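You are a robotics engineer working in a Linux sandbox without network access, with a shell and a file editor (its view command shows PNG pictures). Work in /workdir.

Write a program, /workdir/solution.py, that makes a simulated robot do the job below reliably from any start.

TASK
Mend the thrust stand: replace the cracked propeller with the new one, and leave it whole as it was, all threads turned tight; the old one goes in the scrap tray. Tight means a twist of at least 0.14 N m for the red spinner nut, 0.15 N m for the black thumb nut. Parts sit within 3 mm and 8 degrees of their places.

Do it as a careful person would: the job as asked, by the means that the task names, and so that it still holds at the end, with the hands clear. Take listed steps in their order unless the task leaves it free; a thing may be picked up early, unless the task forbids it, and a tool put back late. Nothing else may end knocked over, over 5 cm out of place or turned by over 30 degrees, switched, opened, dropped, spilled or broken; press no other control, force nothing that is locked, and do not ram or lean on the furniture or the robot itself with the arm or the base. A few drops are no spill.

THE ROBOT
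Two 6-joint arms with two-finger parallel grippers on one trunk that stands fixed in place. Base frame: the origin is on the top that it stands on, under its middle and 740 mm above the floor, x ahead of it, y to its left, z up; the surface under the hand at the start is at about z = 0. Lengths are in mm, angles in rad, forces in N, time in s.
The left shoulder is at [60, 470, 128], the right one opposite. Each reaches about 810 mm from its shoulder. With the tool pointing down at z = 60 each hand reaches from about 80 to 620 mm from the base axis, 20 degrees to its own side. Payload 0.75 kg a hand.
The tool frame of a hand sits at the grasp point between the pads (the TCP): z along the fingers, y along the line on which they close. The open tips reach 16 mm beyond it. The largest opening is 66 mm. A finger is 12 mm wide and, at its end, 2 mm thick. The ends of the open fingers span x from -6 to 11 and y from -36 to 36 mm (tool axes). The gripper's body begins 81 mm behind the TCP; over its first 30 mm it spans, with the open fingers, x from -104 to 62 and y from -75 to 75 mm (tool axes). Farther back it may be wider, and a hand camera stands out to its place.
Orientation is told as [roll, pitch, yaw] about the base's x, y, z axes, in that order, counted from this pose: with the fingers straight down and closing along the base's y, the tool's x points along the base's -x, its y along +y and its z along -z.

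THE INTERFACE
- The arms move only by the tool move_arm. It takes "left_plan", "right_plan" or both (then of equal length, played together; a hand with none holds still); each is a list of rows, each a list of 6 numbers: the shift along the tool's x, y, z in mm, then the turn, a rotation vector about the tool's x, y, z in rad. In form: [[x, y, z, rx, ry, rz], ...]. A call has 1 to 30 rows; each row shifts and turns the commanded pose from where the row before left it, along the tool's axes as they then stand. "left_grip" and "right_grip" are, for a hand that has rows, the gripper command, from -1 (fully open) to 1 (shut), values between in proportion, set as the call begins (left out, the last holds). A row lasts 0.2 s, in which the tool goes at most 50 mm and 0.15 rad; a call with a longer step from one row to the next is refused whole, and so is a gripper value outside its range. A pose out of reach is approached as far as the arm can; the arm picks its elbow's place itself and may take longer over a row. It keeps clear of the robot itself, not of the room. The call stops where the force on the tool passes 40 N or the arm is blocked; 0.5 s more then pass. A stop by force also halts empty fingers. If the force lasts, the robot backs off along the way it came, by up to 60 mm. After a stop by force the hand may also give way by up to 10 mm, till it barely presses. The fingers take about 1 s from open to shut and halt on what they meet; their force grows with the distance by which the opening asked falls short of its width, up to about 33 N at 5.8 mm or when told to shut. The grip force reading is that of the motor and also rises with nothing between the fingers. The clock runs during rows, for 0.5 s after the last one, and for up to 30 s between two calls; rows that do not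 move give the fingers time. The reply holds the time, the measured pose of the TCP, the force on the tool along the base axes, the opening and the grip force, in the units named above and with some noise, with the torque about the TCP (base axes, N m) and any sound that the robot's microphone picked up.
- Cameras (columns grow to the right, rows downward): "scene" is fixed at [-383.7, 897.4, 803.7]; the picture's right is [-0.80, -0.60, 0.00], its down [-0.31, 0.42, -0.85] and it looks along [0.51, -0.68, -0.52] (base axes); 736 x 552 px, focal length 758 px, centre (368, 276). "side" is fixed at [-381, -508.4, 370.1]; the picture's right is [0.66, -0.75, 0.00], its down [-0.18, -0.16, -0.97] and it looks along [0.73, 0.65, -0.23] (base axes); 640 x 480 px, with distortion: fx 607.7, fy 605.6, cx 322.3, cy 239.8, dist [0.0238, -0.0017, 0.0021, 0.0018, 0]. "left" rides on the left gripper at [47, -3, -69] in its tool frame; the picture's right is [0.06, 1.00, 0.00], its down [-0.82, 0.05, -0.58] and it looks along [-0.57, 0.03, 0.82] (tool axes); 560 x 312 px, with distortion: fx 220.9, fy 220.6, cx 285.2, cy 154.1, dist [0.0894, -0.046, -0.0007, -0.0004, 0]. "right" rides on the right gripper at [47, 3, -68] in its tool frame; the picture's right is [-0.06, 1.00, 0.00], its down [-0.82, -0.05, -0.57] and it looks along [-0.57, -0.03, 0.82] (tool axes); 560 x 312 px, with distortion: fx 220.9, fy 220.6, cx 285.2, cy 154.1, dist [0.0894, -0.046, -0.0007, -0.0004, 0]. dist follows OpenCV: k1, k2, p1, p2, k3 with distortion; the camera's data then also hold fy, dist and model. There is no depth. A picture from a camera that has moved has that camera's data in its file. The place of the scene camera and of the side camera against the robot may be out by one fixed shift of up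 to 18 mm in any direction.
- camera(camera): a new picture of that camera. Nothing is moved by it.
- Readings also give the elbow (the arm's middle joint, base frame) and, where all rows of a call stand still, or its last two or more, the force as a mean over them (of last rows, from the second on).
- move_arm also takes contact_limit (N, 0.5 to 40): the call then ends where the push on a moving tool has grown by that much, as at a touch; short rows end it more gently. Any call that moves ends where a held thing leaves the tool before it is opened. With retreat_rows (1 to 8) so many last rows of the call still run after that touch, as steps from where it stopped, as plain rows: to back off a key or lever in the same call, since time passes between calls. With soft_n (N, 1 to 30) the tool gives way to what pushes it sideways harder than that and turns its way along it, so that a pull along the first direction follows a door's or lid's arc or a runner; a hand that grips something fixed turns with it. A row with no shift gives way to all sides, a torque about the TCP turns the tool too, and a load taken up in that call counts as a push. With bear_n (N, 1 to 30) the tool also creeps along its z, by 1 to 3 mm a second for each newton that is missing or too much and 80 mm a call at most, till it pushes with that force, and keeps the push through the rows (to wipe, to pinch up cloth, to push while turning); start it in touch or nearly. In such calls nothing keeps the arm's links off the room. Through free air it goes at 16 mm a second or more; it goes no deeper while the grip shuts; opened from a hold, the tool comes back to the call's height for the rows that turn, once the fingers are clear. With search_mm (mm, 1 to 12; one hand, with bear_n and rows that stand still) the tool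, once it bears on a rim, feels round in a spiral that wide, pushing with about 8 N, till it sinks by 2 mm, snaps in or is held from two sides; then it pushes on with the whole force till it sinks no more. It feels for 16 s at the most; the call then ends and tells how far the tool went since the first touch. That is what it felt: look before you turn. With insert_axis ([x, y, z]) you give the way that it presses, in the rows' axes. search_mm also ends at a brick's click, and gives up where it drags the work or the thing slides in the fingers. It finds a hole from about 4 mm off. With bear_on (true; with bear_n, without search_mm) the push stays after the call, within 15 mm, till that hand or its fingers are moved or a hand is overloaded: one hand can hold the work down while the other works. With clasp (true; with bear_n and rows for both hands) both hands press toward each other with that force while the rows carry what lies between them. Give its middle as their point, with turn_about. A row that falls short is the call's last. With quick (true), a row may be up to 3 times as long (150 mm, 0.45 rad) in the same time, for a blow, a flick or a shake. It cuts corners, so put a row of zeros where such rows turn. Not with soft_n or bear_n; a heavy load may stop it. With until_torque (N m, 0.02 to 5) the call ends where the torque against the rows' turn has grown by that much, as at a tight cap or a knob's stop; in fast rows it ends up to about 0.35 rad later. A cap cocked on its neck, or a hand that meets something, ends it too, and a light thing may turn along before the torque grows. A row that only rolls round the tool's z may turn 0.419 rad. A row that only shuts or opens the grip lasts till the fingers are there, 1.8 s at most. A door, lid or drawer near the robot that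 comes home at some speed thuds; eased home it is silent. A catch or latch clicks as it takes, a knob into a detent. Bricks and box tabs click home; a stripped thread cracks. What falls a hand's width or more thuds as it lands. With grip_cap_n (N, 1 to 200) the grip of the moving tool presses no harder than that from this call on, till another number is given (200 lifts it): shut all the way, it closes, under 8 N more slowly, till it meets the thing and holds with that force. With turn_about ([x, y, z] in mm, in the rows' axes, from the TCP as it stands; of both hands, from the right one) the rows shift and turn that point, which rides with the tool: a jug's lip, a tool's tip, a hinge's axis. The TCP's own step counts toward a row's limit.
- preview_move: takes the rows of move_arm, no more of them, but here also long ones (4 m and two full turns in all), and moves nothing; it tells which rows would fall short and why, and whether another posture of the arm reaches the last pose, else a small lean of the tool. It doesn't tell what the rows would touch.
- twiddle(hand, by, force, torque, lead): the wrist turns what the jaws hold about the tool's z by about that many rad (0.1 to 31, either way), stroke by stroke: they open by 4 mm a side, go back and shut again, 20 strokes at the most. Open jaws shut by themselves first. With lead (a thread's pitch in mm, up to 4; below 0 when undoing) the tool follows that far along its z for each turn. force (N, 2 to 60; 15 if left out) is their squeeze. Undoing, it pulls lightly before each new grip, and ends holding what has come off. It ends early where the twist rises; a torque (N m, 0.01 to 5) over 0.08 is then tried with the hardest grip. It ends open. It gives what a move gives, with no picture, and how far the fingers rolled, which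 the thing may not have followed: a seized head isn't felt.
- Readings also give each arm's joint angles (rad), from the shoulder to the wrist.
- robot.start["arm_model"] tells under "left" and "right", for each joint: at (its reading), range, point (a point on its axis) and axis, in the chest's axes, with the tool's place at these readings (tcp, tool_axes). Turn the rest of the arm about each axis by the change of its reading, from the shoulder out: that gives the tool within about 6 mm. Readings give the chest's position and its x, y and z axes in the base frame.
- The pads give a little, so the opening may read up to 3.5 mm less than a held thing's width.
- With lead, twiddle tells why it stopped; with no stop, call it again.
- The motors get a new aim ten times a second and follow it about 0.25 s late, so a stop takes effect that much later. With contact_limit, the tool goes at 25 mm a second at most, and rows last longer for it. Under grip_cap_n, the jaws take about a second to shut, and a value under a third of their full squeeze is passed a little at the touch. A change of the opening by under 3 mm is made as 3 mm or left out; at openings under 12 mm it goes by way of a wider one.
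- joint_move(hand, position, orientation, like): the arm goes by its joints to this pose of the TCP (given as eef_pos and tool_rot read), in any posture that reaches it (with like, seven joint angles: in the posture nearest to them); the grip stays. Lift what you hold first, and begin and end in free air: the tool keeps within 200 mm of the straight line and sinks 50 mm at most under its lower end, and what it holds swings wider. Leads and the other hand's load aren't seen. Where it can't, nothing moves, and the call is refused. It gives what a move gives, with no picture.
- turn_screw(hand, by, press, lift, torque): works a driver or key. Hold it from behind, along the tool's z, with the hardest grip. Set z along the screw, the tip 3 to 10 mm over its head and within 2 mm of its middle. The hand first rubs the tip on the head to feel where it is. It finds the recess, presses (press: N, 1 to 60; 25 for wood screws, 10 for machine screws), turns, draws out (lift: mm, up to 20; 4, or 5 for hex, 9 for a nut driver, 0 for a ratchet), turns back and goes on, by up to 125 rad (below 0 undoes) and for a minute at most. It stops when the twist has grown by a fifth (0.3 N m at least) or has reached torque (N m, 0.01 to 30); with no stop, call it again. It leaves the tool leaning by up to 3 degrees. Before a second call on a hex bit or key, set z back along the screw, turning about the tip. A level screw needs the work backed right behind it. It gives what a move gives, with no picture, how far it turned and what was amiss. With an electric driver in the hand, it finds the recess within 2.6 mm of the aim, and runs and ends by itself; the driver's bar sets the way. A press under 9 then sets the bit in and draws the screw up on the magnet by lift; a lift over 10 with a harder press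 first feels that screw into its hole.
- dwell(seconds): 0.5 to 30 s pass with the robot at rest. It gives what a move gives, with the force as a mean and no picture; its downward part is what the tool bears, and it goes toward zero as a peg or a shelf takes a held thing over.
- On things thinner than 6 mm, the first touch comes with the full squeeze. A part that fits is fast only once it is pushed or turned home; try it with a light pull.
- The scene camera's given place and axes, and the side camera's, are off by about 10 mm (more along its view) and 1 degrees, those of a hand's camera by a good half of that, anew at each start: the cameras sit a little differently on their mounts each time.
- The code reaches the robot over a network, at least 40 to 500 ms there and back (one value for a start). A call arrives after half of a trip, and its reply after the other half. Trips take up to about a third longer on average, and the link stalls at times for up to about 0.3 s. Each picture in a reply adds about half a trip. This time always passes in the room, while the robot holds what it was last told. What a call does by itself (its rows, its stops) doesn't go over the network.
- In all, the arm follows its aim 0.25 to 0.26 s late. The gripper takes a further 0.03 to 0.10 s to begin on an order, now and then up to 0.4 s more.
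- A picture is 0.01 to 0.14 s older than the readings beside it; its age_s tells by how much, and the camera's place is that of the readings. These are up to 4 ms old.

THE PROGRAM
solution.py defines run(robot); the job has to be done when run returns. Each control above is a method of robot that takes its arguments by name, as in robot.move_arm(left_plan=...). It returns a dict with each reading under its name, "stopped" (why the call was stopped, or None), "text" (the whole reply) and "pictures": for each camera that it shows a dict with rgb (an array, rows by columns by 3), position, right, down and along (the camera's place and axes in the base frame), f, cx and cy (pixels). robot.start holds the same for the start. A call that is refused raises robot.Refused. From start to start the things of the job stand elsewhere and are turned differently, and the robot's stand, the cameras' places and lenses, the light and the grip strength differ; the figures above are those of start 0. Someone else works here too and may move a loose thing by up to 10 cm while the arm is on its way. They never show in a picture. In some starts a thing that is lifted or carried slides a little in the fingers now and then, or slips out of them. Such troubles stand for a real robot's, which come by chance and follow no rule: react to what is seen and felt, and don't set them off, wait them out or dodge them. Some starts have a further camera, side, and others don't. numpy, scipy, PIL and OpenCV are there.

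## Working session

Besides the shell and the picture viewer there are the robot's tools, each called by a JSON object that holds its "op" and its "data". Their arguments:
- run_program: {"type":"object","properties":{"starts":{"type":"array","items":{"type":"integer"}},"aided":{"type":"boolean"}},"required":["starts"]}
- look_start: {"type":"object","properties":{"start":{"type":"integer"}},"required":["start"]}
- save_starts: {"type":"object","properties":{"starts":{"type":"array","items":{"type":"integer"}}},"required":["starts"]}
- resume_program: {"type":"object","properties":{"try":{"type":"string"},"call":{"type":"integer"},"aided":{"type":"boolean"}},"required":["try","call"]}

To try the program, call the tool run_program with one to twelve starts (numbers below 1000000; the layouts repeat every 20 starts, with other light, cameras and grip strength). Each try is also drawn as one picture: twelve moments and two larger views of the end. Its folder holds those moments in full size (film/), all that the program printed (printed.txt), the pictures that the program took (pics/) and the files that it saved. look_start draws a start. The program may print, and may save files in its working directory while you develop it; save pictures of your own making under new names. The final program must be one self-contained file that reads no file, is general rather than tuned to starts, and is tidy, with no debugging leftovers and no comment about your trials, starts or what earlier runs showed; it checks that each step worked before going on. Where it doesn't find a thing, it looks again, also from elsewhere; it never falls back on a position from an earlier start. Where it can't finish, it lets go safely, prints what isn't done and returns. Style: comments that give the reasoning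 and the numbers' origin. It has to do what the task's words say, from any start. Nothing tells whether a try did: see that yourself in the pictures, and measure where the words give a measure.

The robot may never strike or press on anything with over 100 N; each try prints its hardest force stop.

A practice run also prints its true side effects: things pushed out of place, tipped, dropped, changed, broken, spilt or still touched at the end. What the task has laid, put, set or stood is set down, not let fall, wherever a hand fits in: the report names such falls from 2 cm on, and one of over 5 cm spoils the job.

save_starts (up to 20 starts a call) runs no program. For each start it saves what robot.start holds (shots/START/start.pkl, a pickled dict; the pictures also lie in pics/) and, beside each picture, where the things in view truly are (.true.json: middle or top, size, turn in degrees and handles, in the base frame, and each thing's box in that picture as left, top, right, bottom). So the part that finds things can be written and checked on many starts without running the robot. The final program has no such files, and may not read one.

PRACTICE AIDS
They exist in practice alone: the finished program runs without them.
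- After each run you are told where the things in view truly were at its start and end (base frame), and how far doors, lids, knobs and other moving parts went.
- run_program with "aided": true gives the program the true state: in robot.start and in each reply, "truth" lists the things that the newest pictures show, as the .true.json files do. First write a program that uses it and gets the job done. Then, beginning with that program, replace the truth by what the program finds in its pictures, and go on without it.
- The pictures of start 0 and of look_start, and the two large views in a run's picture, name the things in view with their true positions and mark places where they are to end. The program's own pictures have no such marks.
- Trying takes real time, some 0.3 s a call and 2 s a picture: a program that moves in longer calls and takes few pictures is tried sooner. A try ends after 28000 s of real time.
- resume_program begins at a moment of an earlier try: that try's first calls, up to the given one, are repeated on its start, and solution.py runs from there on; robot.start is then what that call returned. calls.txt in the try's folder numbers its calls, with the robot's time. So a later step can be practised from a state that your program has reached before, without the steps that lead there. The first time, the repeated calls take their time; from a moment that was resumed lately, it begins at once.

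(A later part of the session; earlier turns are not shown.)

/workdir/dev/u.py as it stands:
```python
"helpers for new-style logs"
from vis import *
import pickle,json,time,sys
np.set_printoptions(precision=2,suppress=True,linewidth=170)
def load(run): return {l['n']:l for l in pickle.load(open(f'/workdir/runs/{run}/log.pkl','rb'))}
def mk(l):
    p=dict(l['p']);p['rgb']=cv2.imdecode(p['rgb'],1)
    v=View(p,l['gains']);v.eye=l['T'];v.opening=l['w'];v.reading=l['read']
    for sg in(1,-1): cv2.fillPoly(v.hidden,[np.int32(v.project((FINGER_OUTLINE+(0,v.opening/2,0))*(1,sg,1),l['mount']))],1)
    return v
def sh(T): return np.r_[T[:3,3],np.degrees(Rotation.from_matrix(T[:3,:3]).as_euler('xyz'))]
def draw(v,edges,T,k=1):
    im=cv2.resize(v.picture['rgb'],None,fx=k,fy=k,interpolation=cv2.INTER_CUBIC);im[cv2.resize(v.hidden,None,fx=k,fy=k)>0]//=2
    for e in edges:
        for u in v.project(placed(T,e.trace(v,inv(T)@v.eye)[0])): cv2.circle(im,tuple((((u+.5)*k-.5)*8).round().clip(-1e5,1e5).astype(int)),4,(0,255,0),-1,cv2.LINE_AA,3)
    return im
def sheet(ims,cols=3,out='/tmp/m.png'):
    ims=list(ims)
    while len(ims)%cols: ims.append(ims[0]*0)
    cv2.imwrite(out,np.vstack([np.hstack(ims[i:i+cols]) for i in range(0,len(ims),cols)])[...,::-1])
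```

{"op": "run_program", "data": {"starts": [188,189,190,191,192,193,194,195,196,197,198,199]}}

```text
start 188: the program ran to its end; ended at 1308 s after 755 calls; force stops 0; side effects: none; picture: runs/049_start188/film.png
truly, at the start (base frame, mm): new propeller middle [265.0, -325.0, 23.0], turned -86.0 degrees; propeller washer middle [265.0, -50.0, 65.0], turned -90.0 degrees; yellow wire guard middle [265.0, -50.0, 77.0], turned -90.0 degrees; red spinner nut middle [265.0, -50.0, 82.0], turned -90.0 degrees; black thumb nut middle [265.0, 62.0, 83.0], turned -90.0 degrees; black thumb nut middle [265.0, -162.0, 83.0], turned -90.0 degrees; cracked propeller middle [265.0, -50.0, 55.0], turned -90.0 degrees; scrap top [238.0, 256.0, 4.0], turned -54.0 degrees; thrust stand leaflet middle [526.0, 70.0, 133.0], turned -95.0 degrees; scrap tray middle [238.0, 256.0, 14.0], turned -54.0 degrees
truly, at the end (base frame, mm): new propeller middle [265.0, -49.0, 55.0], turned -90.0 degrees; propeller washer middle [265.0, -50.0, 65.0], turned -90.0 degrees; yellow wire guard middle [265.0, -51.0, 77.0], turned -90.0 degrees; red spinner nut middle [265.0, -50.0, 82.0], turned -110.0 degrees; black thumb nut middle [265.0, 62.0, 83.0], turned -42.0 degrees; black thumb nut middle [265.0, -162.0, 83.0], turned -142.0 degrees; cracked propeller middle [242.0, 255.0, 9.0], turned -53.0 degrees; scrap top [238.0, 256.0, 4.0], turned -54.0 degrees; scrap tray middle [238.0, 256.0, 14.0], turned -54.0 degrees; bench power supply middle [350.0, -570.0, 45.0], turned -90.0 degrees; thrust stand leaflet middle [526.0, 70.0, 133.0], turned -95.0 degrees
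The propeller is replaced and all three nuts are tight.

start 189: the program ran to its end; ended at 1175 s after 749 calls; force stops 0; side effects: none; picture: runs/049_start189/film.png
truly, at the start (base frame, mm): new propeller middle [265.0, -325.0, 23.0], turned -86.0 degrees; propeller washer middle [265.0, -50.0, 65.0], turned -90.0 degrees; yellow wire guard middle [265.0, -50.0, 77.0], turned -90.0 degrees; red spinner nut middle [265.0, -50.0, 82.0], turned -90.0 degrees; black thumb nut middle [265.0, 62.0, 83.0], turned -90.0 degrees; black thumb nut middle [265.0, -162.0, 83.0], turned -90.0 degrees; cracked propeller middle [265.0, -50.0, 55.0], turned -90.0 degrees; scrap top [322.0, 232.0, 4.0], turned -94.0 degrees; thrust stand leaflet middle [531.0, -115.0, 133.0], turned -99.0 degrees; scrap tray middle [322.0, 232.0, 14.0], turned -94.0 degrees
truly, at the end (base frame, mm): new propeller middle [265.0, -50.0, 55.0], turned -91.0 degrees; propeller washer middle [265.0, -50.0, 65.0], turned -64.0 degrees; yellow wire guard middle [265.0, -49.0, 77.0], turned -90.0 degrees; red spinner nut middle [265.0, -50.0, 82.0], turned -116.0 degrees; black thumb nut middle [265.0, 62.0, 83.0], turned -34.0 degrees; black thumb nut middle [265.0, -162.0, 83.0], turned -141.0 degrees; cracked propeller middle [321.0, 223.0, 9.0], turned -95.0 degrees; scrap top [322.0, 231.0, 4.0], turned -94.0 degrees; scrap tray middle [322.0, 231.0, 14.0], turned -94.0 degrees; bench power supply middle [350.0, -570.0, 45.0], turned -90.0 degrees; thrust stand leaflet middle [531.0, -115.0, 133.0], turned -99.0 degrees
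The propeller is replaced and all three nuts are tight.

start 190: the program ran to its end; ended at 1230 s after 738 calls; force stops 0; side effects: none; picture: runs/049_start190/film.png
truly, at the start (base frame, mm): new propeller middle [265.0, -325.0, 23.0], turned -86.0 degrees; propeller washer middle [265.0, -50.0, 65.0], turned -90.0 degrees; yellow wire guard middle [265.0, -50.0, 77.0], turned -90.0 degrees; red spinner nut middle [265.0, -50.0, 82.0], turned -90.0 degrees; black thumb nut middle [265.0, 62.0, 83.0], turned -90.0 degrees; black thumb nut middle [265.0, -162.0, 83.0], turned -90.0 degrees; cracked propeller middle [265.0, -50.0, 55.0], turned -90.0 degrees; scrap top [175.0, 241.0, 4.0], turned -93.0 degrees; scrap tray middle [175.0, 241.0, 14.0], turned -93.0 degrees; thrust stand leaflet middle [532.0, -143.0, 133.0], turned -102.0 degrees
truly, at the end (base frame, mm): new propeller middle [265.0, -49.0, 55.0], turned -90.0 degrees; propeller washer middle [265.0, -49.0, 65.0], turned -90.0 degrees; yellow wire guard middle [265.0, -49.0, 77.0], turned -90.0 degrees; red spinner nut middle [265.0, -50.0, 82.0], turned -115.0 degrees; black thumb nut middle [265.0, 62.0, 83.0], turned -33.0 degrees; black thumb nut middle [265.0, -162.0, 83.0], turned -142.0 degrees; cracked propeller middle [176.0, 239.0, 9.0], turned -93.0 degrees; scrap top [175.0, 241.0, 4.0], turned -93.0 degrees; scrap tray middle [175.0, 241.0, 14.0], turned -93.0 degrees; bench power supply middle [350.0, -570.0, 45.0], turned -90.0 degrees; thrust stand leaflet middle [532.0, -143.0, 133.0], turned -102.0 degrees
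The propeller is replaced and all three nuts are tight.

start 191: the program ran to its end; ended at 1155 s after 732 calls; force stops 0; side effects: none; picture: runs/049_start191/film.png
truly, at the start (base frame, mm): new propeller middle [265.0, -325.0, 23.0], turned -86.0 degrees; propeller washer middle [265.0, -50.0, 65.0], turned -90.0 degrees; yellow wire guard middle [265.0, -50.0, 77.0], turned -90.0 degrees; red spinner nut middle [265.0, -50.0, 82.0], turned -90.0 degrees; black thumb nut middle [265.0, 62.0, 83.0], turned -90.0 degrees; black thumb nut middle [265.0, -162.0, 83.0], turned -90.0 degrees; cracked propeller middle [265.0, -50.0, 55.0], turned -90.0 degrees; scrap top [168.0, 239.0, 4.0], turned -65.0 degrees; thrust stand leaflet middle [540.0, -35.0, 133.0], turned -102.0 degrees; scrap tray middle [168.0, 239.0, 14.0], turned -65.0 degrees
truly, at the end (base frame, mm): new propeller middle [265.0, -50.0, 55.0], turned -90.0 degrees; propeller washer middle [265.0, -50.0, 65.0], turned -90.0 degrees; yellow wire guard middle [265.0, -50.0, 77.0], turned -90.0 degrees; red spinner nut middle [265.0, -50.0, 82.0], turned -117.0 degrees; black thumb nut middle [265.0, 62.0, 83.0], turned -32.0 degrees; black thumb nut middle [265.0, -162.0, 83.0], turned -141.0 degrees; cracked propeller middle [170.0, 233.0, 9.0], turned -65.0 degrees; scrap top [168.0, 239.0, 4.0], turned -65.0 degrees; scrap tray middle [168.0, 239.0, 14.0], turned -65.0 degrees; bench power supply middle [350.0, -570.0, 45.0], turned -90.0 degrees
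The propeller is replaced and all three nuts are tight.

start 192: the program ran to its end; ended at 1126 s after 755 calls; force stops 0; side effects: none; picture: runs/049_start192/film.png
truly, at the start (base frame, mm): new propeller middle [265.0, -325.0, 23.0], turned -86.0 degrees; propeller washer middle [265.0, -50.0, 65.0], turned -90.0 degrees; yellow wire guard middle [265.0, -50.0, 77.0], turned -90.0 degrees; red spinner nut middle [265.0, -50.0, 82.0], turned -90.0 degrees; black thumb nut middle [265.0, 62.0, 83.0], turned -90.0 degrees; black thumb nut middle [265.0, -162.0, 83.0], turned -90.0 degrees; cracked propeller middle [265.0, -50.0, 55.0], turned -90.0 degrees; scrap top [266.0, 251.0, 4.0], turned -78.0 degrees; thrust stand leaflet middle [562.0, 7.0, 133.0], turned -104.0 degrees; scrap tray middle [266.0, 251.0, 14.0], turned -78.0 degrees
truly, at the end (base frame, mm): new propeller middle [265.0, -50.0, 55.0], turned -90.0 degrees; propeller washer middle [265.0, -51.0, 65.0], turned -90.0 degrees; yellow wire guard middle [265.0, -50.0, 77.0], turned -90.0 degrees; red spinner nut middle [265.0, -50.0, 82.0], turned -109.0 degrees; black thumb nut middle [265.0, 62.0, 83.0], turned -14.0 degrees; black thumb nut middle [265.0, -162.0, 83.0], turned -142.0 degrees; cracked propeller middle [265.0, 251.0, 9.0], turned -76.0 degrees; scrap top [266.0, 251.0, 4.0], turned -78.0 degrees; scrap tray middle [266.0, 251.0, 14.0], turned -78.0 degrees; bench power supply middle [350.0, -570.0, 45.0], turned -90.0 degrees
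The propeller is replaced and all three nuts are tight.

start 193: the program ran to its end; ended at 1061 s after 734 calls; force stops 0; side effects: none; picture: runs/049_start193/film.png
truly, at the start (base frame, mm): new propeller middle [265.0, -325.0, 23.0], turned -86.0 degrees; propeller washer middle [265.0, -50.0, 65.0], turned -90.0 degrees; yellow wire guard middle [265.0, -50.0, 77.0], turned -90.0 degrees; red spinner nut middle [265.0, -50.0, 82.0], turned -90.0 degrees; black thumb nut middle [265.0, 62.0, 83.0], turned -90.0 degrees; black thumb nut middle [265.0, -162.0, 83.0], turned -90.0 degrees; cracked propeller middle [265.0, -50.0, 55.0], turned -90.0 degrees; scrap top [283.0, 267.0, 4.0], turned -92.0 degrees; thrust stand leaflet middle [491.0, 37.0, 133.0], turned -94.0 degrees; scrap tray middle [283.0, 267.0, 14.0], turned -92.0 degrees; bench power supply middle [350.0, -570.0, 45.0], turned -90.0 degrees
truly, at the end (base frame, mm): new propeller middle [266.0, -50.0, 55.0], turned -90.0 degrees; propeller washer middle [264.0, -50.0, 65.0], turned -90.0 degrees; yellow wire guard middle [265.0, -50.0, 77.0], turned -90.0 degrees; red spinner nut middle [265.0, -50.0, 82.0], turned -113.0 degrees; black thumb nut middle [265.0, 62.0, 83.0], turned -21.0 degrees; black thumb nut middle [265.0, -162.0, 83.0], turned -141.0 degrees; cracked propeller middle [284.0, 261.0, 9.0], turned -93.0 degrees; scrap top [283.0, 267.0, 4.0], turned -92.0 degrees; scrap tray middle [283.0, 267.0, 14.0], turned -92.0 degrees; bench power supply middle [350.0, -570.0, 45.0], turned -90.0 degrees; thrust stand leaflet middle [491.0, 37.0, 133.0], turned -94.0 degrees
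The propeller is replaced and all three nuts are tight.

start 194: the program ran to its end; ended at 1354 s after 737 calls; force stops 0; side effects: none; picture: runs/049_start194/film.png
truly, at the start (base frame, mm): new propeller middle [315.0, -375.0, 23.0], turned -86.0 degrees; propeller washer middle [315.0, -100.0, 65.0], turned -90.0 degrees; yellow wire guard middle [315.0, -100.0, 77.0], turned -90.0 degrees; red spinner nut middle [315.0, -100.0, 82.0], turned -90.0 degrees; black thumb nut middle [315.0, 12.0, 83.0], turned -90.0 degrees; black thumb nut middle [315.0, -212.0, 83.0], turned -90.0 degrees; cracked propeller middle [315.0, -100.0, 55.0], turned -90.0 degrees; scrap top [213.0, 219.0, 4.0], turned -101.0 degrees; thrust stand leaflet middle [602.0, -96.0, 133.0], turned -107.0 degrees; scrap tray middle [213.0, 219.0, 14.0], turned -101.0 degrees
truly, at the end (base frame, mm): new propeller middle [315.0, -100.0, 55.0], turned -90.0 degrees; propeller washer middle [315.0, -100.0, 65.0], turned -90.0 degrees; yellow wire guard middle [315.0, -99.0, 77.0], turned -90.0 degrees; red spinner nut middle [315.0, -100.0, 82.0], turned -114.0 degrees; black thumb nut middle [315.0, 12.0, 83.0], turned -33.0 degrees; black thumb nut middle [315.0, -212.0, 83.0], turned -130.0 degrees; cracked propeller middle [214.0, 220.0, 9.0], turned -100.0 degrees; scrap top [213.0, 218.0, 4.0], turned -101.0 degrees; scrap tray middle [213.0, 218.0, 14.0], turned -101.0 degrees; bench power supply middle [400.0, -620.0, 45.0], turned -90.0 degrees
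The propeller is replaced and all three nuts are tight.

start 195: the program ran to its end; ended at 1146 s after 742 calls; force stops 0; side effects: none; picture: runs/049_start195/film.png
truly, at the start (base frame, mm): new propeller middle [265.0, -375.0, 23.0], turned -86.0 degrees; propeller washer middle [265.0, -100.0, 65.0], turned -90.0 degrees; yellow wire guard middle [265.0, -100.0, 77.0], turned -90.0 degrees; red spinner nut middle [265.0, -100.0, 82.0], turned -90.0 degrees; black thumb nut middle [265.0, 12.0, 83.0], turned -90.0 degrees; black thumb nut middle [265.0, -212.0, 83.0], turned -90.0 degrees; cracked propeller middle [265.0, -100.0, 55.0], turned -90.0 degrees; scrap top [223.0, 196.0, 4.0], turned -86.0 degrees; scrap tray middle [223.0, 196.0, 14.0], turned -86.0 degrees; thrust stand leaflet middle [595.0, -121.0, 133.0], turned -84.0 degrees; bench power supply middle [350.0, -620.0, 45.0], turned -90.0 degrees
truly, at the end (base frame, mm): new propeller middle [265.0, -100.0, 55.0], turned -90.0 degrees; propeller washer middle [265.0, -101.0, 65.0], turned -91.0 degrees; yellow wire guard middle [265.0, -100.0, 77.0], turned -90.0 degrees; red spinner nut middle [265.0, -100.0, 82.0], turned -113.0 degrees; black thumb nut middle [265.0, 12.0, 83.0], turned -63.0 degrees; black thumb nut middle [265.0, -212.0, 83.0], turned -125.0 degrees; cracked propeller middle [226.0, 195.0, 9.0], turned -85.0 degrees; scrap top [223.0, 196.0, 4.0], turned -86.0 degrees; scrap tray middle [223.0, 196.0, 14.0], turned -86.0 degrees; bench power supply middle [350.0, -620.0, 45.0], turned -90.0 degrees; thrust stand leaflet middle [595.0, -121.0, 133.0], turned -84.0 degrees
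The propeller is replaced and all three nuts are tight.

start 196: the program ran to its end; ended at 1310 s after 759 calls; force stops 0; side effects: none; picture: runs/049_start196/film.png
truly, at the start (base frame, mm): new propeller middle [265.0, -325.0, 23.0], turned -86.0 degrees; propeller washer middle [265.0, -50.0, 65.0], turned -90.0 degrees; yellow wire guard middle [265.0, -50.0, 77.0], turned -90.0 degrees; red spinner nut middle [265.0, -50.0, 82.0], turned -90.0 degrees; black thumb nut middle [265.0, 62.0, 83.0], turned -90.0 degrees; black thumb nut middle [265.0, -162.0, 83.0], turned -90.0 degrees; cracked propeller middle [265.0, -50.0, 55.0], turned -90.0 degrees; scrap top [192.0, 234.0, 4.0], turned -100.0 degrees; thrust stand leaflet middle [542.0, 61.0, 133.0], turned -98.0 degrees; scrap tray middle [192.0, 234.0, 14.0], turned -100.0 degrees
truly, at the end (base frame, mm): new propeller middle [265.0, -50.0, 55.0], turned -90.0 degrees; propeller washer middle [265.0, -50.0, 65.0], turned -90.0 degrees; yellow wire guard middle [265.0, -50.0, 77.0], turned -90.0 degrees; red spinner nut middle [265.0, -50.0, 82.0], turned -110.0 degrees; black thumb nut middle [265.0, 62.0, 83.0], turned -28.0 degrees; black thumb nut middle [265.0, -162.0, 83.0], turned -142.0 degrees; cracked propeller middle [193.0, 233.0, 9.0], turned -99.0 degrees; scrap top [192.0, 234.0, 4.0], turned -100.0 degrees; scrap tray middle [192.0, 234.0, 14.0], turned -100.0 degrees; bench power supply middle [350.0, -570.0, 45.0], turned -90.0 degrees; thrust stand leaflet middle [542.0, 61.0, 133.0], turned -98.0 degrees
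The propeller is replaced and all three nuts are tight.

start 197: the program ran to its end; ended at 1132 s after 753 calls; force stops 0; side effects: none; picture: runs/049_start197/film.png
truly, at the start (base frame, mm): new propeller middle [315.0, -325.0, 23.0], turned -86.0 degrees; propeller washer middle [315.0, -50.0, 65.0], turned -90.0 degrees; yellow wire guard middle [315.0, -50.0, 77.0], turned -90.0 degrees; red spinner nut middle [315.0, -50.0, 82.0], turned -90.0 degrees; black thumb nut middle [315.0, 62.0, 83.0], turned -90.0 degrees; black thumb nut middle [315.0, -162.0, 83.0], turned -90.0 degrees; cracked propeller middle [315.0, -50.0, 55.0], turned -90.0 degrees; scrap top [439.0, 240.0, 4.0], turned -112.0 degrees; thrust stand leaflet middle [574.0, -154.0, 133.0], turned -96.0 degrees; scrap tray middle [439.0, 240.0, 14.0], turned -112.0 degrees
truly, at the end (base frame, mm): new propeller middle [315.0, -50.0, 55.0], turned -90.0 degrees; propeller washer middle [315.0, -51.0, 65.0], turned -90.0 degrees; yellow wire guard middle [315.0, -50.0, 77.0], turned -90.0 degrees; red spinner nut middle [315.0, -50.0, 82.0], turned -115.0 degrees; black thumb nut middle [315.0, 62.0, 83.0], turned -48.0 degrees; black thumb nut middle [315.0, -162.0, 83.0], turned -141.0 degrees; cracked propeller middle [442.0, 237.0, 9.0], turned -112.0 degrees; scrap top [439.0, 240.0, 4.0], turned -112.0 degrees; scrap tray middle [439.0, 240.0, 14.0], turned -112.0 degrees; bench power supply middle [400.0, -570.0, 45.0], turned -90.0 degrees; thrust stand leaflet middle [574.0, -154.0, 133.0], turned -96.0 degrees
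right thumb nut: it is no longer where it was seen
The propeller is replaced and all three nuts are tight.

start 198: the program ran to its end; ended at 1122 s after 744 calls; force stops 0; side effects: none; picture: runs/049_start198/film.png
truly, at the start (base frame, mm): new propeller middle [315.0, -375.0, 23.0], turned -86.0 degrees; propeller washer middle [315.0, -100.0, 65.0], turned -90.0 degrees; yellow wire guard middle [315.0, -100.0, 77.0], turned -90.0 degrees; red spinner nut middle [315.0, -100.0, 82.0], turned -90.0 degrees; black thumb nut middle [315.0, 12.0, 83.0], turned -90.0 degrees; black thumb nut middle [315.0, -212.0, 83.0], turned -90.0 degrees; cracked propeller middle [315.0, -100.0, 55.0], turned -90.0 degrees; scrap top [192.0, 217.0, 4.0], turned -76.0 degrees; scrap tray middle [192.0, 217.0, 14.0], turned -76.0 degrees; thrust stand leaflet middle [624.0, -94.0, 133.0], turned -102.0 degrees; bench power supply middle [400.0, -620.0, 45.0], turned -90.0 degrees
truly, at the end (base frame, mm): new propeller middle [314.0, -100.0, 55.0], turned -90.0 degrees; propeller washer middle [315.0, -100.0, 65.0], turned -90.0 degrees; yellow wire guard middle [314.0, -100.0, 77.0], turned -90.0 degrees; red spinner nut middle [315.0, -100.0, 82.0], turned -114.0 degrees; black thumb nut middle [315.0, 12.0, 83.0], turned -33.0 degrees; black thumb nut middle [315.0, -212.0, 83.0], turned -138.0 degrees; cracked propeller middle [198.0, 214.0, 9.0], turned -75.0 degrees; scrap top [192.0, 217.0, 4.0], turned -76.0 degrees; scrap tray middle [192.0, 217.0, 14.0], turned -76.0 degrees; bench power supply middle [400.0, -620.0, 45.0], turned -90.0 degrees
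The propeller is replaced and all three nuts are tight.

start 199: the program ran to its end; ended at 2281 s after 1617 calls; force stops 0; side effects: none; picture: runs/049_start199/film.png
truly, at the start (base frame, mm): new propeller middle [315.0, -275.0, 23.0], turned -86.0 degrees; propeller washer middle [315.0, 0.0, 65.0], turned -90.0 degrees; yellow wire guard middle [315.0, 0.0, 77.0], turned -90.0 degrees; red spinner nut middle [315.0, 0.0, 82.0], turned -90.0 degrees; black thumb nut middle [315.0, 112.0, 83.0], turned -90.0 degrees; black thumb nut middle [315.0, -112.0, 83.0], turned -90.0 degrees; cracked propeller middle [315.0, 0.0, 55.0], turned -90.0 degrees; scrap top [339.0, 234.0, 4.0], turned 10.0 degrees; scrap tray middle [339.0, 234.0, 14.0], turned 10.0 degrees; thrust stand leaflet middle [643.0, 20.0, 133.0], turned -87.0 degrees
truly, at the end (base frame, mm): new propeller middle [315.0, 0.0, 55.0], turned -90.0 degrees; propeller washer middle [315.0, 0.0, 65.0], turned -89.0 degrees; yellow wire guard middle [315.0, 0.0, 77.0], turned -90.0 degrees; red spinner nut middle [315.0, 0.0, 82.0], turned -111.0 degrees; black thumb nut middle [315.0, 112.0, 83.0], turned -32.0 degrees; black thumb nut middle [214.0, -151.0, 9.0], turned -68.0 degrees; cracked propeller middle [340.0, 235.0, 9.0], turned 10.0 degrees; scrap top [339.0, 234.0, 4.0], turned 10.0 degrees; scrap tray middle [339.0, 234.0, 14.0], turned 10.0 degrees; bench power supply middle [400.0, -520.0, 45.0], turned -90.0 degrees
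right thumb nut: it slipped out of the fingers
right thumb nut: it does not go on
right thumb nut: it does not go on
right thumb nut: it does not go on
right thumb nut: it does not go on
right thumb nut: it does not go on
Stopped: the right thumb nut failed 6 times
Not done: put the right thumb nut on
```

```bash
cd /workdir; cp solution.py dev/final_v9.py; ls runs/049_start199; ls runs/049_start199/pics | wc -l; ls runs/049_start199/pics | grep png | tr '\n' ' ' | cut -c1-3500; grep -n -i -E "left the|slip|thud|no longer" runs/049_start199/calls.txt | head; sed -n 660,665p runs/049_start199/calls.txt | cut -c1-300
```

```text
calls.txt
film
film.png
pics
printed.txt
solution.py
420
000_left.png 000_right.png 000_scene.png 000_side.png 003_left.png 006_left.png 008_left.png 009_left.png 011_left.png 014_left.png 016_left.png 018_left.png 023_right.png 026_right.png 028_right.png 029_right.png 031_right.png 034_right.png 036_right.png 038_right.png 042_left.png 045_left.png 049_right.png 051_right.png 054_right.png 059_left.png 063_right.png 065_right.png 1005_right.png 1017_right.png 1028_right.png 1039_right.png 1050_right.png 1061_right.png 1073_right.png 1084_right.png 1096_right.png 1098_right.png 1110_right.png 1113_right.png 1117_right.png 1119_right.png 1126_right.png 1129_right.png 1132_right.png 1143_right.png 1154_right.png 1165_right.png 1176_right.png 1187_right.png 1199_right.png 1210_right.png 1221_right.png 1232_right.png 1243_right.png 1255_right.png 1266_right.png 1277_right.png 1289_right.png 1291_right.png 1303_right.png 1306_right.png 1310_right.png 1312_right.png 1320_right.png 1323_right.png 1325_right.png 1336_right.png 1347_right.png 1358_right.png 1369_right.png 1380_right.png 138_right.png 1392_right.png 1403_right.png 1414_right.png 141_right.png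 1425_right.png 1436_right.png 1447_right.png 1459_right.png 1470_right.png 1482_right.png 1484_right.png 1496_right.png 1499_right.png 1503_right.png 1505_right.png 1512_right.png 1515_right.png 1517_right.png 151_right.png 1528_right.png 1539_right.png 1551_right.png 155_left.png 1562_right.png 1573_right.png 157_left.png 1584_right.png 1595_right.png 1606_right.png 1617_right.png 1629_right.png 1640_right.png 1651_right.png 1662_right.png 1674_right.png 1676_right.png 1688_right.png 224_left.png 226_left.png 236_left.png 240_right.png 243_right.png 255_right.png 258_right.png 268_right.png 272_right.png 275_right.png 335_right.png 337_right.png 347_right.png 351_right.png 353_right.png 364_right.png 367_right.png 377_right.png 381_left.png 383_left.png 396_left.png 398_left.png 400_left.png 409_left.png 414_right.png 417_right.png 419_right.png 426_right.png 429_right.png 431_right.png 441_right.png 444_right.png 448_right.png 452_right.png 456_right.png 458_right.png 466_right.png 469_right.png 471_right.png 478_right.png 481_right.png 488_right.png 492_right.png 494_right.png 502_right.png 505_right.png 507_right.png 579_right.png 581_right.png 584_right.png 586_right.png 595_right.png 598_right.png 600_right.png 607_right.png 611_right.png 617_left.png 621_left.png 623_left.png 630_left.png 633_left.png 635_left.png 704_right.png 708_right.png 710_right.png 717_right.png 722_right.png 725_right.png 729_right.png 731_right.png 738_right.png 741_right.png 743_right.png 755_right.png 766_right.png 777_right.png 789_right.png 800_right.png 811_right.png 822_right.png 834_right.png 845_right.png 856_right.png 868_right.png 879_right.png 890_right.png 902_right.png 904_right.png 917_right.png 920_right.png 924_right.png 926_right.png 933_right.png 936_right.png 938_right.png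 949_right.png 960_right.png 972_right.png 983_right.png 994_right.png 
660 969.9 s camera
661 971.5 s move_arm
662 973.5 s move_arm
663 974.8 s move_arm
664 976.0 s move_arm
665 976.1 s camera
```

```bash
cd /workdir/dev; cat > t1.py <<'E'
from u import *
ims=[]
for n in (704,708,710,717,722,725,729,731,738,741,743,755):
    im=cv2.imread(f'../runs/049_start199/pics/{n}_right.png')[...,::-1].copy();cv2.putText(im,str(n),(5,20),0,.6,(255,0,0),2);ims.append(im)
sheet(ims,3)
E
python t1.py
```

```text
(no output)
```

View /tmp/m.png

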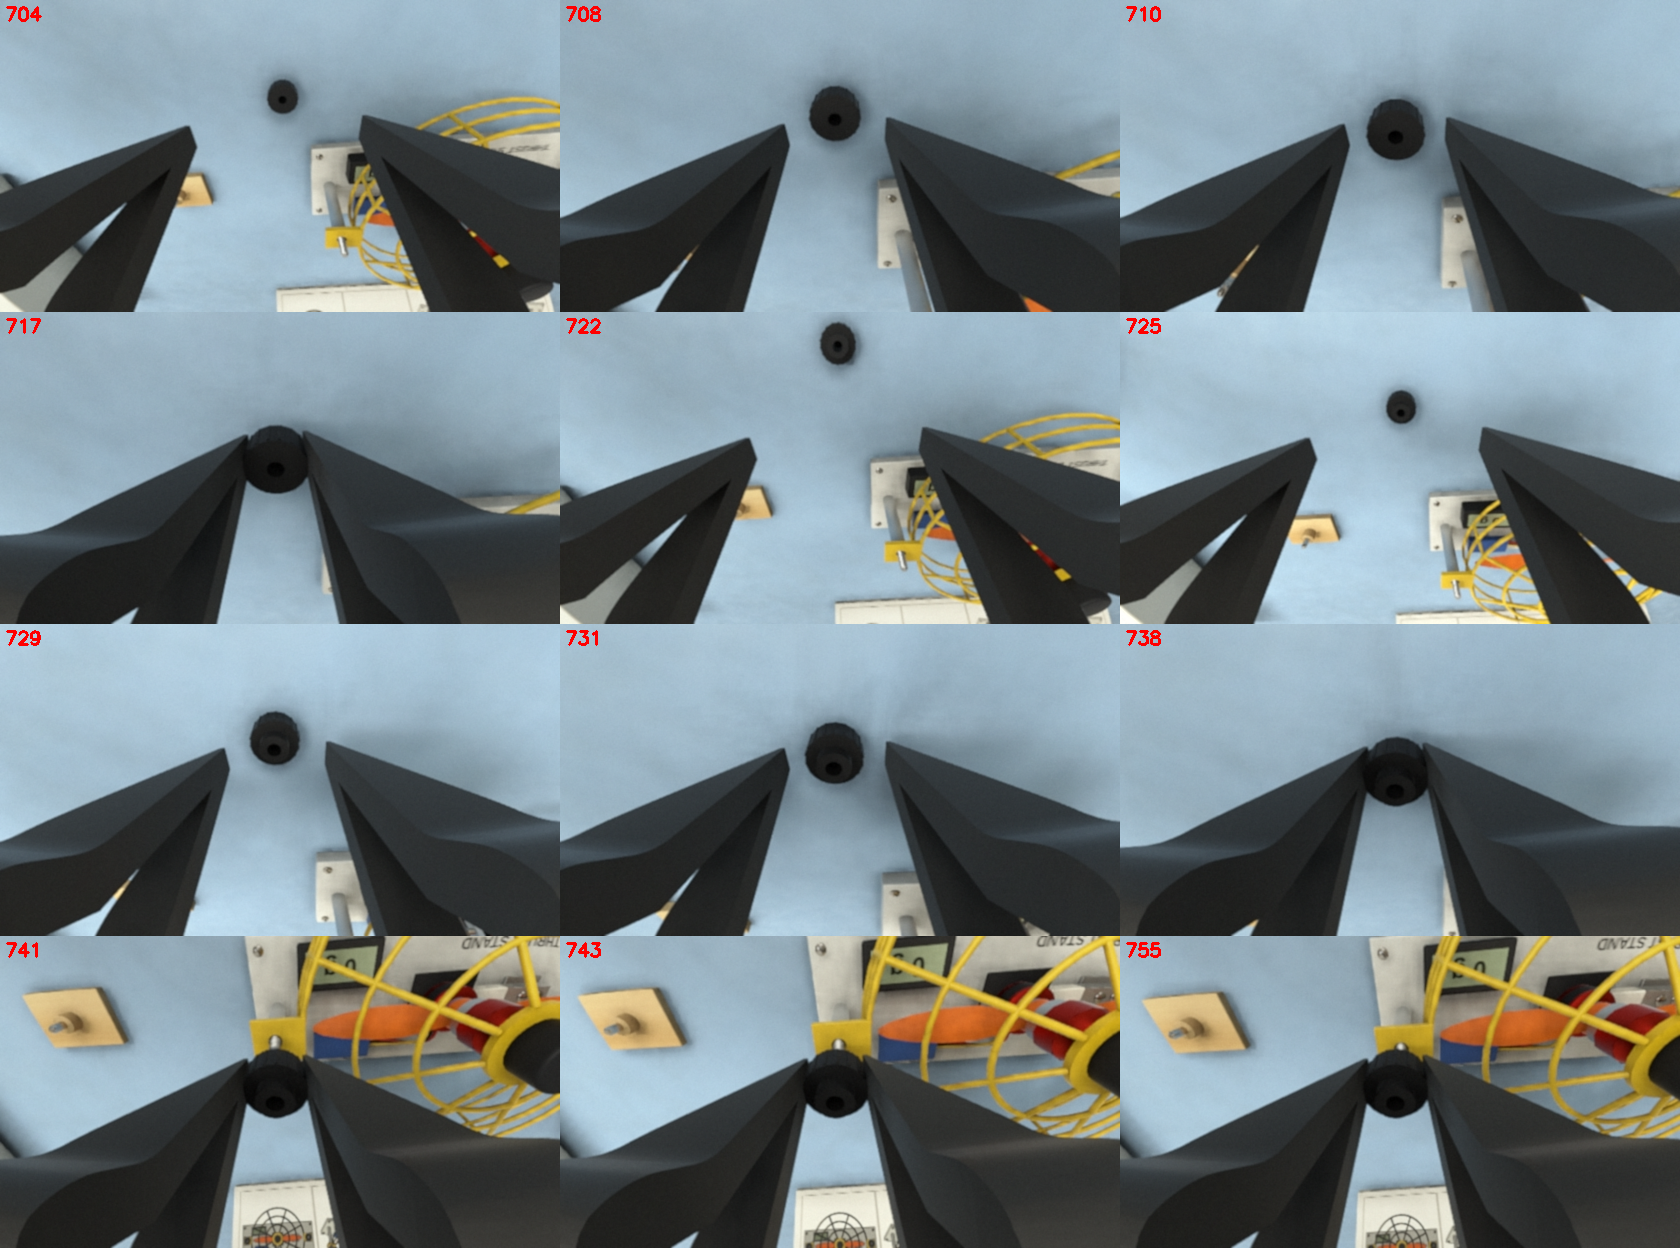

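```bash
cd /workdir; grep -H "slipped" runs/0{22,23,26,34,37,39,43,47,49}_*/printed.txt | sed 's/runs.//;s/.printed.txt//' | cut -c1-70; cat dev/wrap.py | head -120; grep -n "tilt_of\|from_above" dev/src/*.py | cut -c1-170
```

```text
022_start58:guard: it slipped out of the fingers
023_start60:right thumb nut: it slipped out of the fingers
023_start71:guard: it slipped out of the fingers
026_start121:washer: it slipped out of the fingers
034_start132:right thumb nut: it slipped out of the fingers
034_start132:guard: it slipped out of the fingers
037_start147:guard: it slipped out of the fingers
043_start168:right thumb nut: it slipped out of the fingers
043_start169:right thumb nut: it slipped out of the fingers
043_start180:guard: it slipped out of the fingers
049_start199:right thumb nut: it slipped out of the fingers


# ======================= development hooks =======================
import warnings;warnings.filterwarnings('ignore','Gimbal')
import pickle,time,traceback,base64,io
np.set_printoptions(precision=2,suppress=True,linewidth=200)
OUT=open('dbg.txt','w');LOG=[];KIN=[]
def P(*a): print('[%d %.0f]'%(RB.n,RB.t),*a,file=OUT,flush=True)
def sh(T): return np.r_[T[:3,3],np.degrees(Rotation.from_matrix(T[:3,:3]).as_euler('xyz'))].round(1)
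def st(T): return sh(T@FINGERS_DOWN)
class Rb:
    def __init__(s,r,n): s.r=r;s.start=r.start;s.Refused=r.Refused;s.n=n;s.t=0;s.last=r.start;s.truth=None
    def __getattr__(s,k):
        def f(**kw):
            r=getattr(s.r,k)(**kw);s.n+=1;s.t=r.get('t',s.t);s.truth=r.get('truth')
            if s.t>3500: raise KeyboardInterrupt
            if k!='camera':
                s.last=r
                ex=[l for l in r['text'].split('\n') if not l.startswith(('t:','left_','right_','chest','truth','stops so far')) and 'joints allow' not in l]
                if ex or r['stopped']: P('   !!',ex,r['stopped'])
            return r
        return f
def tru(part):
    key=part.name.replace('left ','').replace('right ','')
    c=[t for t in RB.truth or [] if key in t['name'] and 'centre' in t]
    if not c: return ''
    t=min(c,key=lambda t:norm(np.array(t['centre'][:2])-part.arm.pose[:2,3]))
    return 'TRUE %s foot %s yaw %s tilt %s'%(t['centre'][:2],t['foot_top_z'][0],t['yaw'],t['tilt'])
def hook(cls,name,after=None,before=None):
    raw=cls.__dict__[name];static=isinstance(raw,staticmethod);f=raw.__func__ if static else raw
    def g(*a,**k):
        if before: before(*a,**k)
        r=f(*a,**k)
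        if after: after(r,*a,**k)
        return r
    setattr(cls,name,staticmethod(g) if static else g)
_fit=fit;LAST=[None,None]
def fit(views,edges,guess,*a,**k):
    r=_fit(views,edges,guess,*a,**k);LAST[:]=r,guess;return r
def lf(): return 'hits %.0f share %.2f'%LAST[0][1:]
def h_snap(v,a):
    v.n=RB.n;LOG.append(dict(n=RB.n,h=a.name,view=v,mount=a.mount,gains=a.gains,hold=a.hold if a.load else None,load=a.load and a.load.name,truth=RB.truth))
    for l in LOG[:-24 if RB.n<52 else -2]: pack(l)
def pack(l):
    if 'view' in l:
        v=l.pop('view');l.update(p=dict(v.picture,rgb=cv2.imencode('.png',v.picture['rgb'])[1]),T=v.eye,w=v.opening,read=v.reading)
hook(Arm,'snap',h_snap)
hook(Arm,'calibrate',lambda r,a:P('calib',a.name,step_between(a.told_mount,a.mount)*[1,1,1,57,57,57],lf()))
hook(Arm,'send',lambda r,a,*x,**k:KIN.append((a.name,a.command,a.reading,a.joints,RB.last[a.name+'_contact_force'],RB.last[a.name+'_moment'],a.opening,RB.n)))
def h_go(r,a,*g,**k):
    e=step_between(g[-1],a.pose);P('      go',a.name[0],st(g[-1]),'e',e[:3].round(1),np.degrees(e[3:]).round(1),'F',RB.last[a.name+'_contact_force'],'w',a.opening,tru(a.load) if a.load else '')
hook(Arm,'go',h_go)
LD=[None];GO=[]
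hook(Arm,'lead',lambda r,a,T,J,w:LD.__setitem__(0,(T,J,w)))
hook(Arm,'go',lambda r,a,*g,**k:GO.append((RB.n,a.name,a.joints,LD[0][2],solve(LD[0][1],step_between(LD[0][0],a.reading)),k.get('touching',False),norm(a.to_wrist(a.reading)[:2]),a.load and a.load.name,step_between(LD[0][0],a.reading))))
def h_fix(a,v):
    e=step_between(moved(v.reading,a.error(v.reading)),v.eye@inv(a.mount));P('   fix',a.name,e[:3],np.degrees(e[3:]))
hook(Arm,'add_fix',before=h_fix)
hook(Job,'sight_stand',lambda r,*a:P('sight',sh(r.pose),r[1:]))
hook(Job,'locate_stand',lambda r,j,g:P('stand',sh(j.stand),'guess',g[:2,3]))
hook(Job,'look_at_stand',lambda r,*a,**k:P('   standfit',lf()))
hook(Job,'measure',lambda r,*a,**k:P('   measure',sh(LAST[0].pose),lf()))
hook(Job,'confirm',lambda r,j,t:P('   confirm',t.name,r,tru(t)))
hook(Job,'measure_hold',lambda r,j,a,v:P('   hold',a.load.name,st(a.hold),lf(),'world',sh(inv(j.stand)@v.eye@inv(a.mount)@a.hold),tru(a.load)))
hook(Job,'find',lambda r,j,t,*a:P('found',t.name,sh(t.pose),tru(t)))
hook(Job,'choose_spot',lambda r,j,t:P('spot',t.name,t.spot[:2,3]))
hook(Job,'close_on',lambda r,j,t:P('   closed',t.name,t.arm.opening,RB.last[t.arm.name+'_gripper_force'],st(t.arm.hold),tru(t)))
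hook(Job,'turn_nut',lambda r,a,by:P('   turn %.1f twist %.2f w %.1f'%(by,a.twist,a.opening),st(a.pose),RB.last[a.name+'_contact_force'],tru(a.load)))
hook(Job,'choose_grip',lambda r,j,t,v:P('GRIP',t.name,st(t.pose@r),'clear %.0f'%j.clearance(t,t.pose@r)))
hook(Job,'slide_down',lambda r,*a:P('SLIDE',r))
hook(Job,'turn_on_shaft',lambda r,*a:P('   onshaft',r))
hook(Job,'comes_up',lambda r,*a:P('   comes_up',r))
hook(Job,'enter',lambda r,j,t,e,*a:P('ENTER',t.name,r,sh(inv(j.stand)@t.arm.pose@t.arm.hold)))
for nm in('take_off','pick_up','park','put_on','scrap','screw_on'): hook(Job,nm,before=lambda j,t,*a,nm=nm:P('==',nm,t.name))
_print=print
def print(*a,**k):
    if not k: P('PRINT',*a)
    _print(*a,**k)
KINDS=dict(NUT=NUT,SPINNER=SPINNER,WASHER=WASHER,GUARD=GUARD,NEW=NEW_PROPELLER,OLD=OLD_PROPELLER,TRAY=TRAY,Job=Job,Arm=Arm,Thing=Thing)
class Pk(pickle.Pickler):
    def persistent_id(s,o):
        if o is RB: return 'robot'
        for k,v in KINDS.items():
            if o is v: return k
class Un(pickle.Unpickler):
    def persistent_load(s,k): return RB if k=='robot' else KINDS[k]
STATES={};STEP=[0]
def h_move(j,part,deliver):
    b=io.BytesIO();Pk(b).dump(j);STATES[STEP[0]]=(RB.n,b.getvalue());P('######## step',STEP[0],part.name);STEP[0]+=1
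    if STEP[0]>STOP: raise KeyboardInterrupt
hook(Job,'move',before=h_move)
DROPS=False;DR={}
def h_drop(r,a,*g,**k):
    part=a.load
    if not DROPS or not part or part.mounted or k.get('touching') or DR.get('step')==STEP[0]: return
    rng=DR.setdefault('rng',np.random.default_rng(int(RB.start['pictures']['left']['rgb'].sum())));pin=DR.setdefault('pin',rng.random()<.5)
    j=DR['job'];T=a.pose@a.hold;p=placed(inv(j.stand),T[:3,3]);over=norm(p[:2]-part.seat[:2])<5
    if (over and pin and p[2]<part.pin_top+30 and rng.random()<.2) or (not over and not pin and 8<p[2]<75 and rng.random()<.6):
        DR['step']=STEP[0];P('DROP',part.name,p)
        a.send([a.command]*3,part.kind.width+8)
        try: a.send([a.command]*6,0)
        finally: a.snap();P('LANDED',tru(part))
hook(Arm,'go',h_drop)
hook(Job,'move',before=lambda j,*a:DR.__setitem__('job',j))
_run=run;PATCH=''
def run(robot):
    global RB
    RB=Rb(robot,RESUME[1] if RESUME else 0);t0=time.time()
    try:
        if RESUME:
            job=Un(io.BytesIO(base64.b64decode(RESUME[2]))).load();STEP[0]=RESUME[0]
            for a in(job.left,job.right): a.note(robot.start) if PATCH else 0
            exec(PATCH)
            Job.__init__=lambda s,r:s.__dict__.update(job.__dict__);Job.look_round=lambda s:None
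            steps=Job.steps;Job.steps=lambda s:steps(s)[RESUME[0]:]
        _run(RB)
    except KeyboardInterrupt: pass
    except Exception: print(traceback.format_exc()[-900:])
    finally:
        for l in LOG: pack(l)
dev/src/a_head.py:65:def tilt_of(T):
dev/src/b_shapes.py:57:def from_above(edge):
dev/src/b_shapes.py:158:            from_above(solid(lathe((3, 18)), DARK, .7, .04))],
dev/src/d_arm.py:56:        return not self.load.kind.period and tilt_of(self.hold) > .07
dev/src/e_job.py:185:        turn = .1 if kind.period else .3 if tilt_of(guess) > .1 else 1e-4
dev/src/e_job.py:432:            return .15 * abs(yaw_of(tool)) + tilt_of(tool) + cramped / 10 - view.shows("table", tips).mean()
dev/src/e_job.py:443:        if tilt_of(part.pose) < .1:
```

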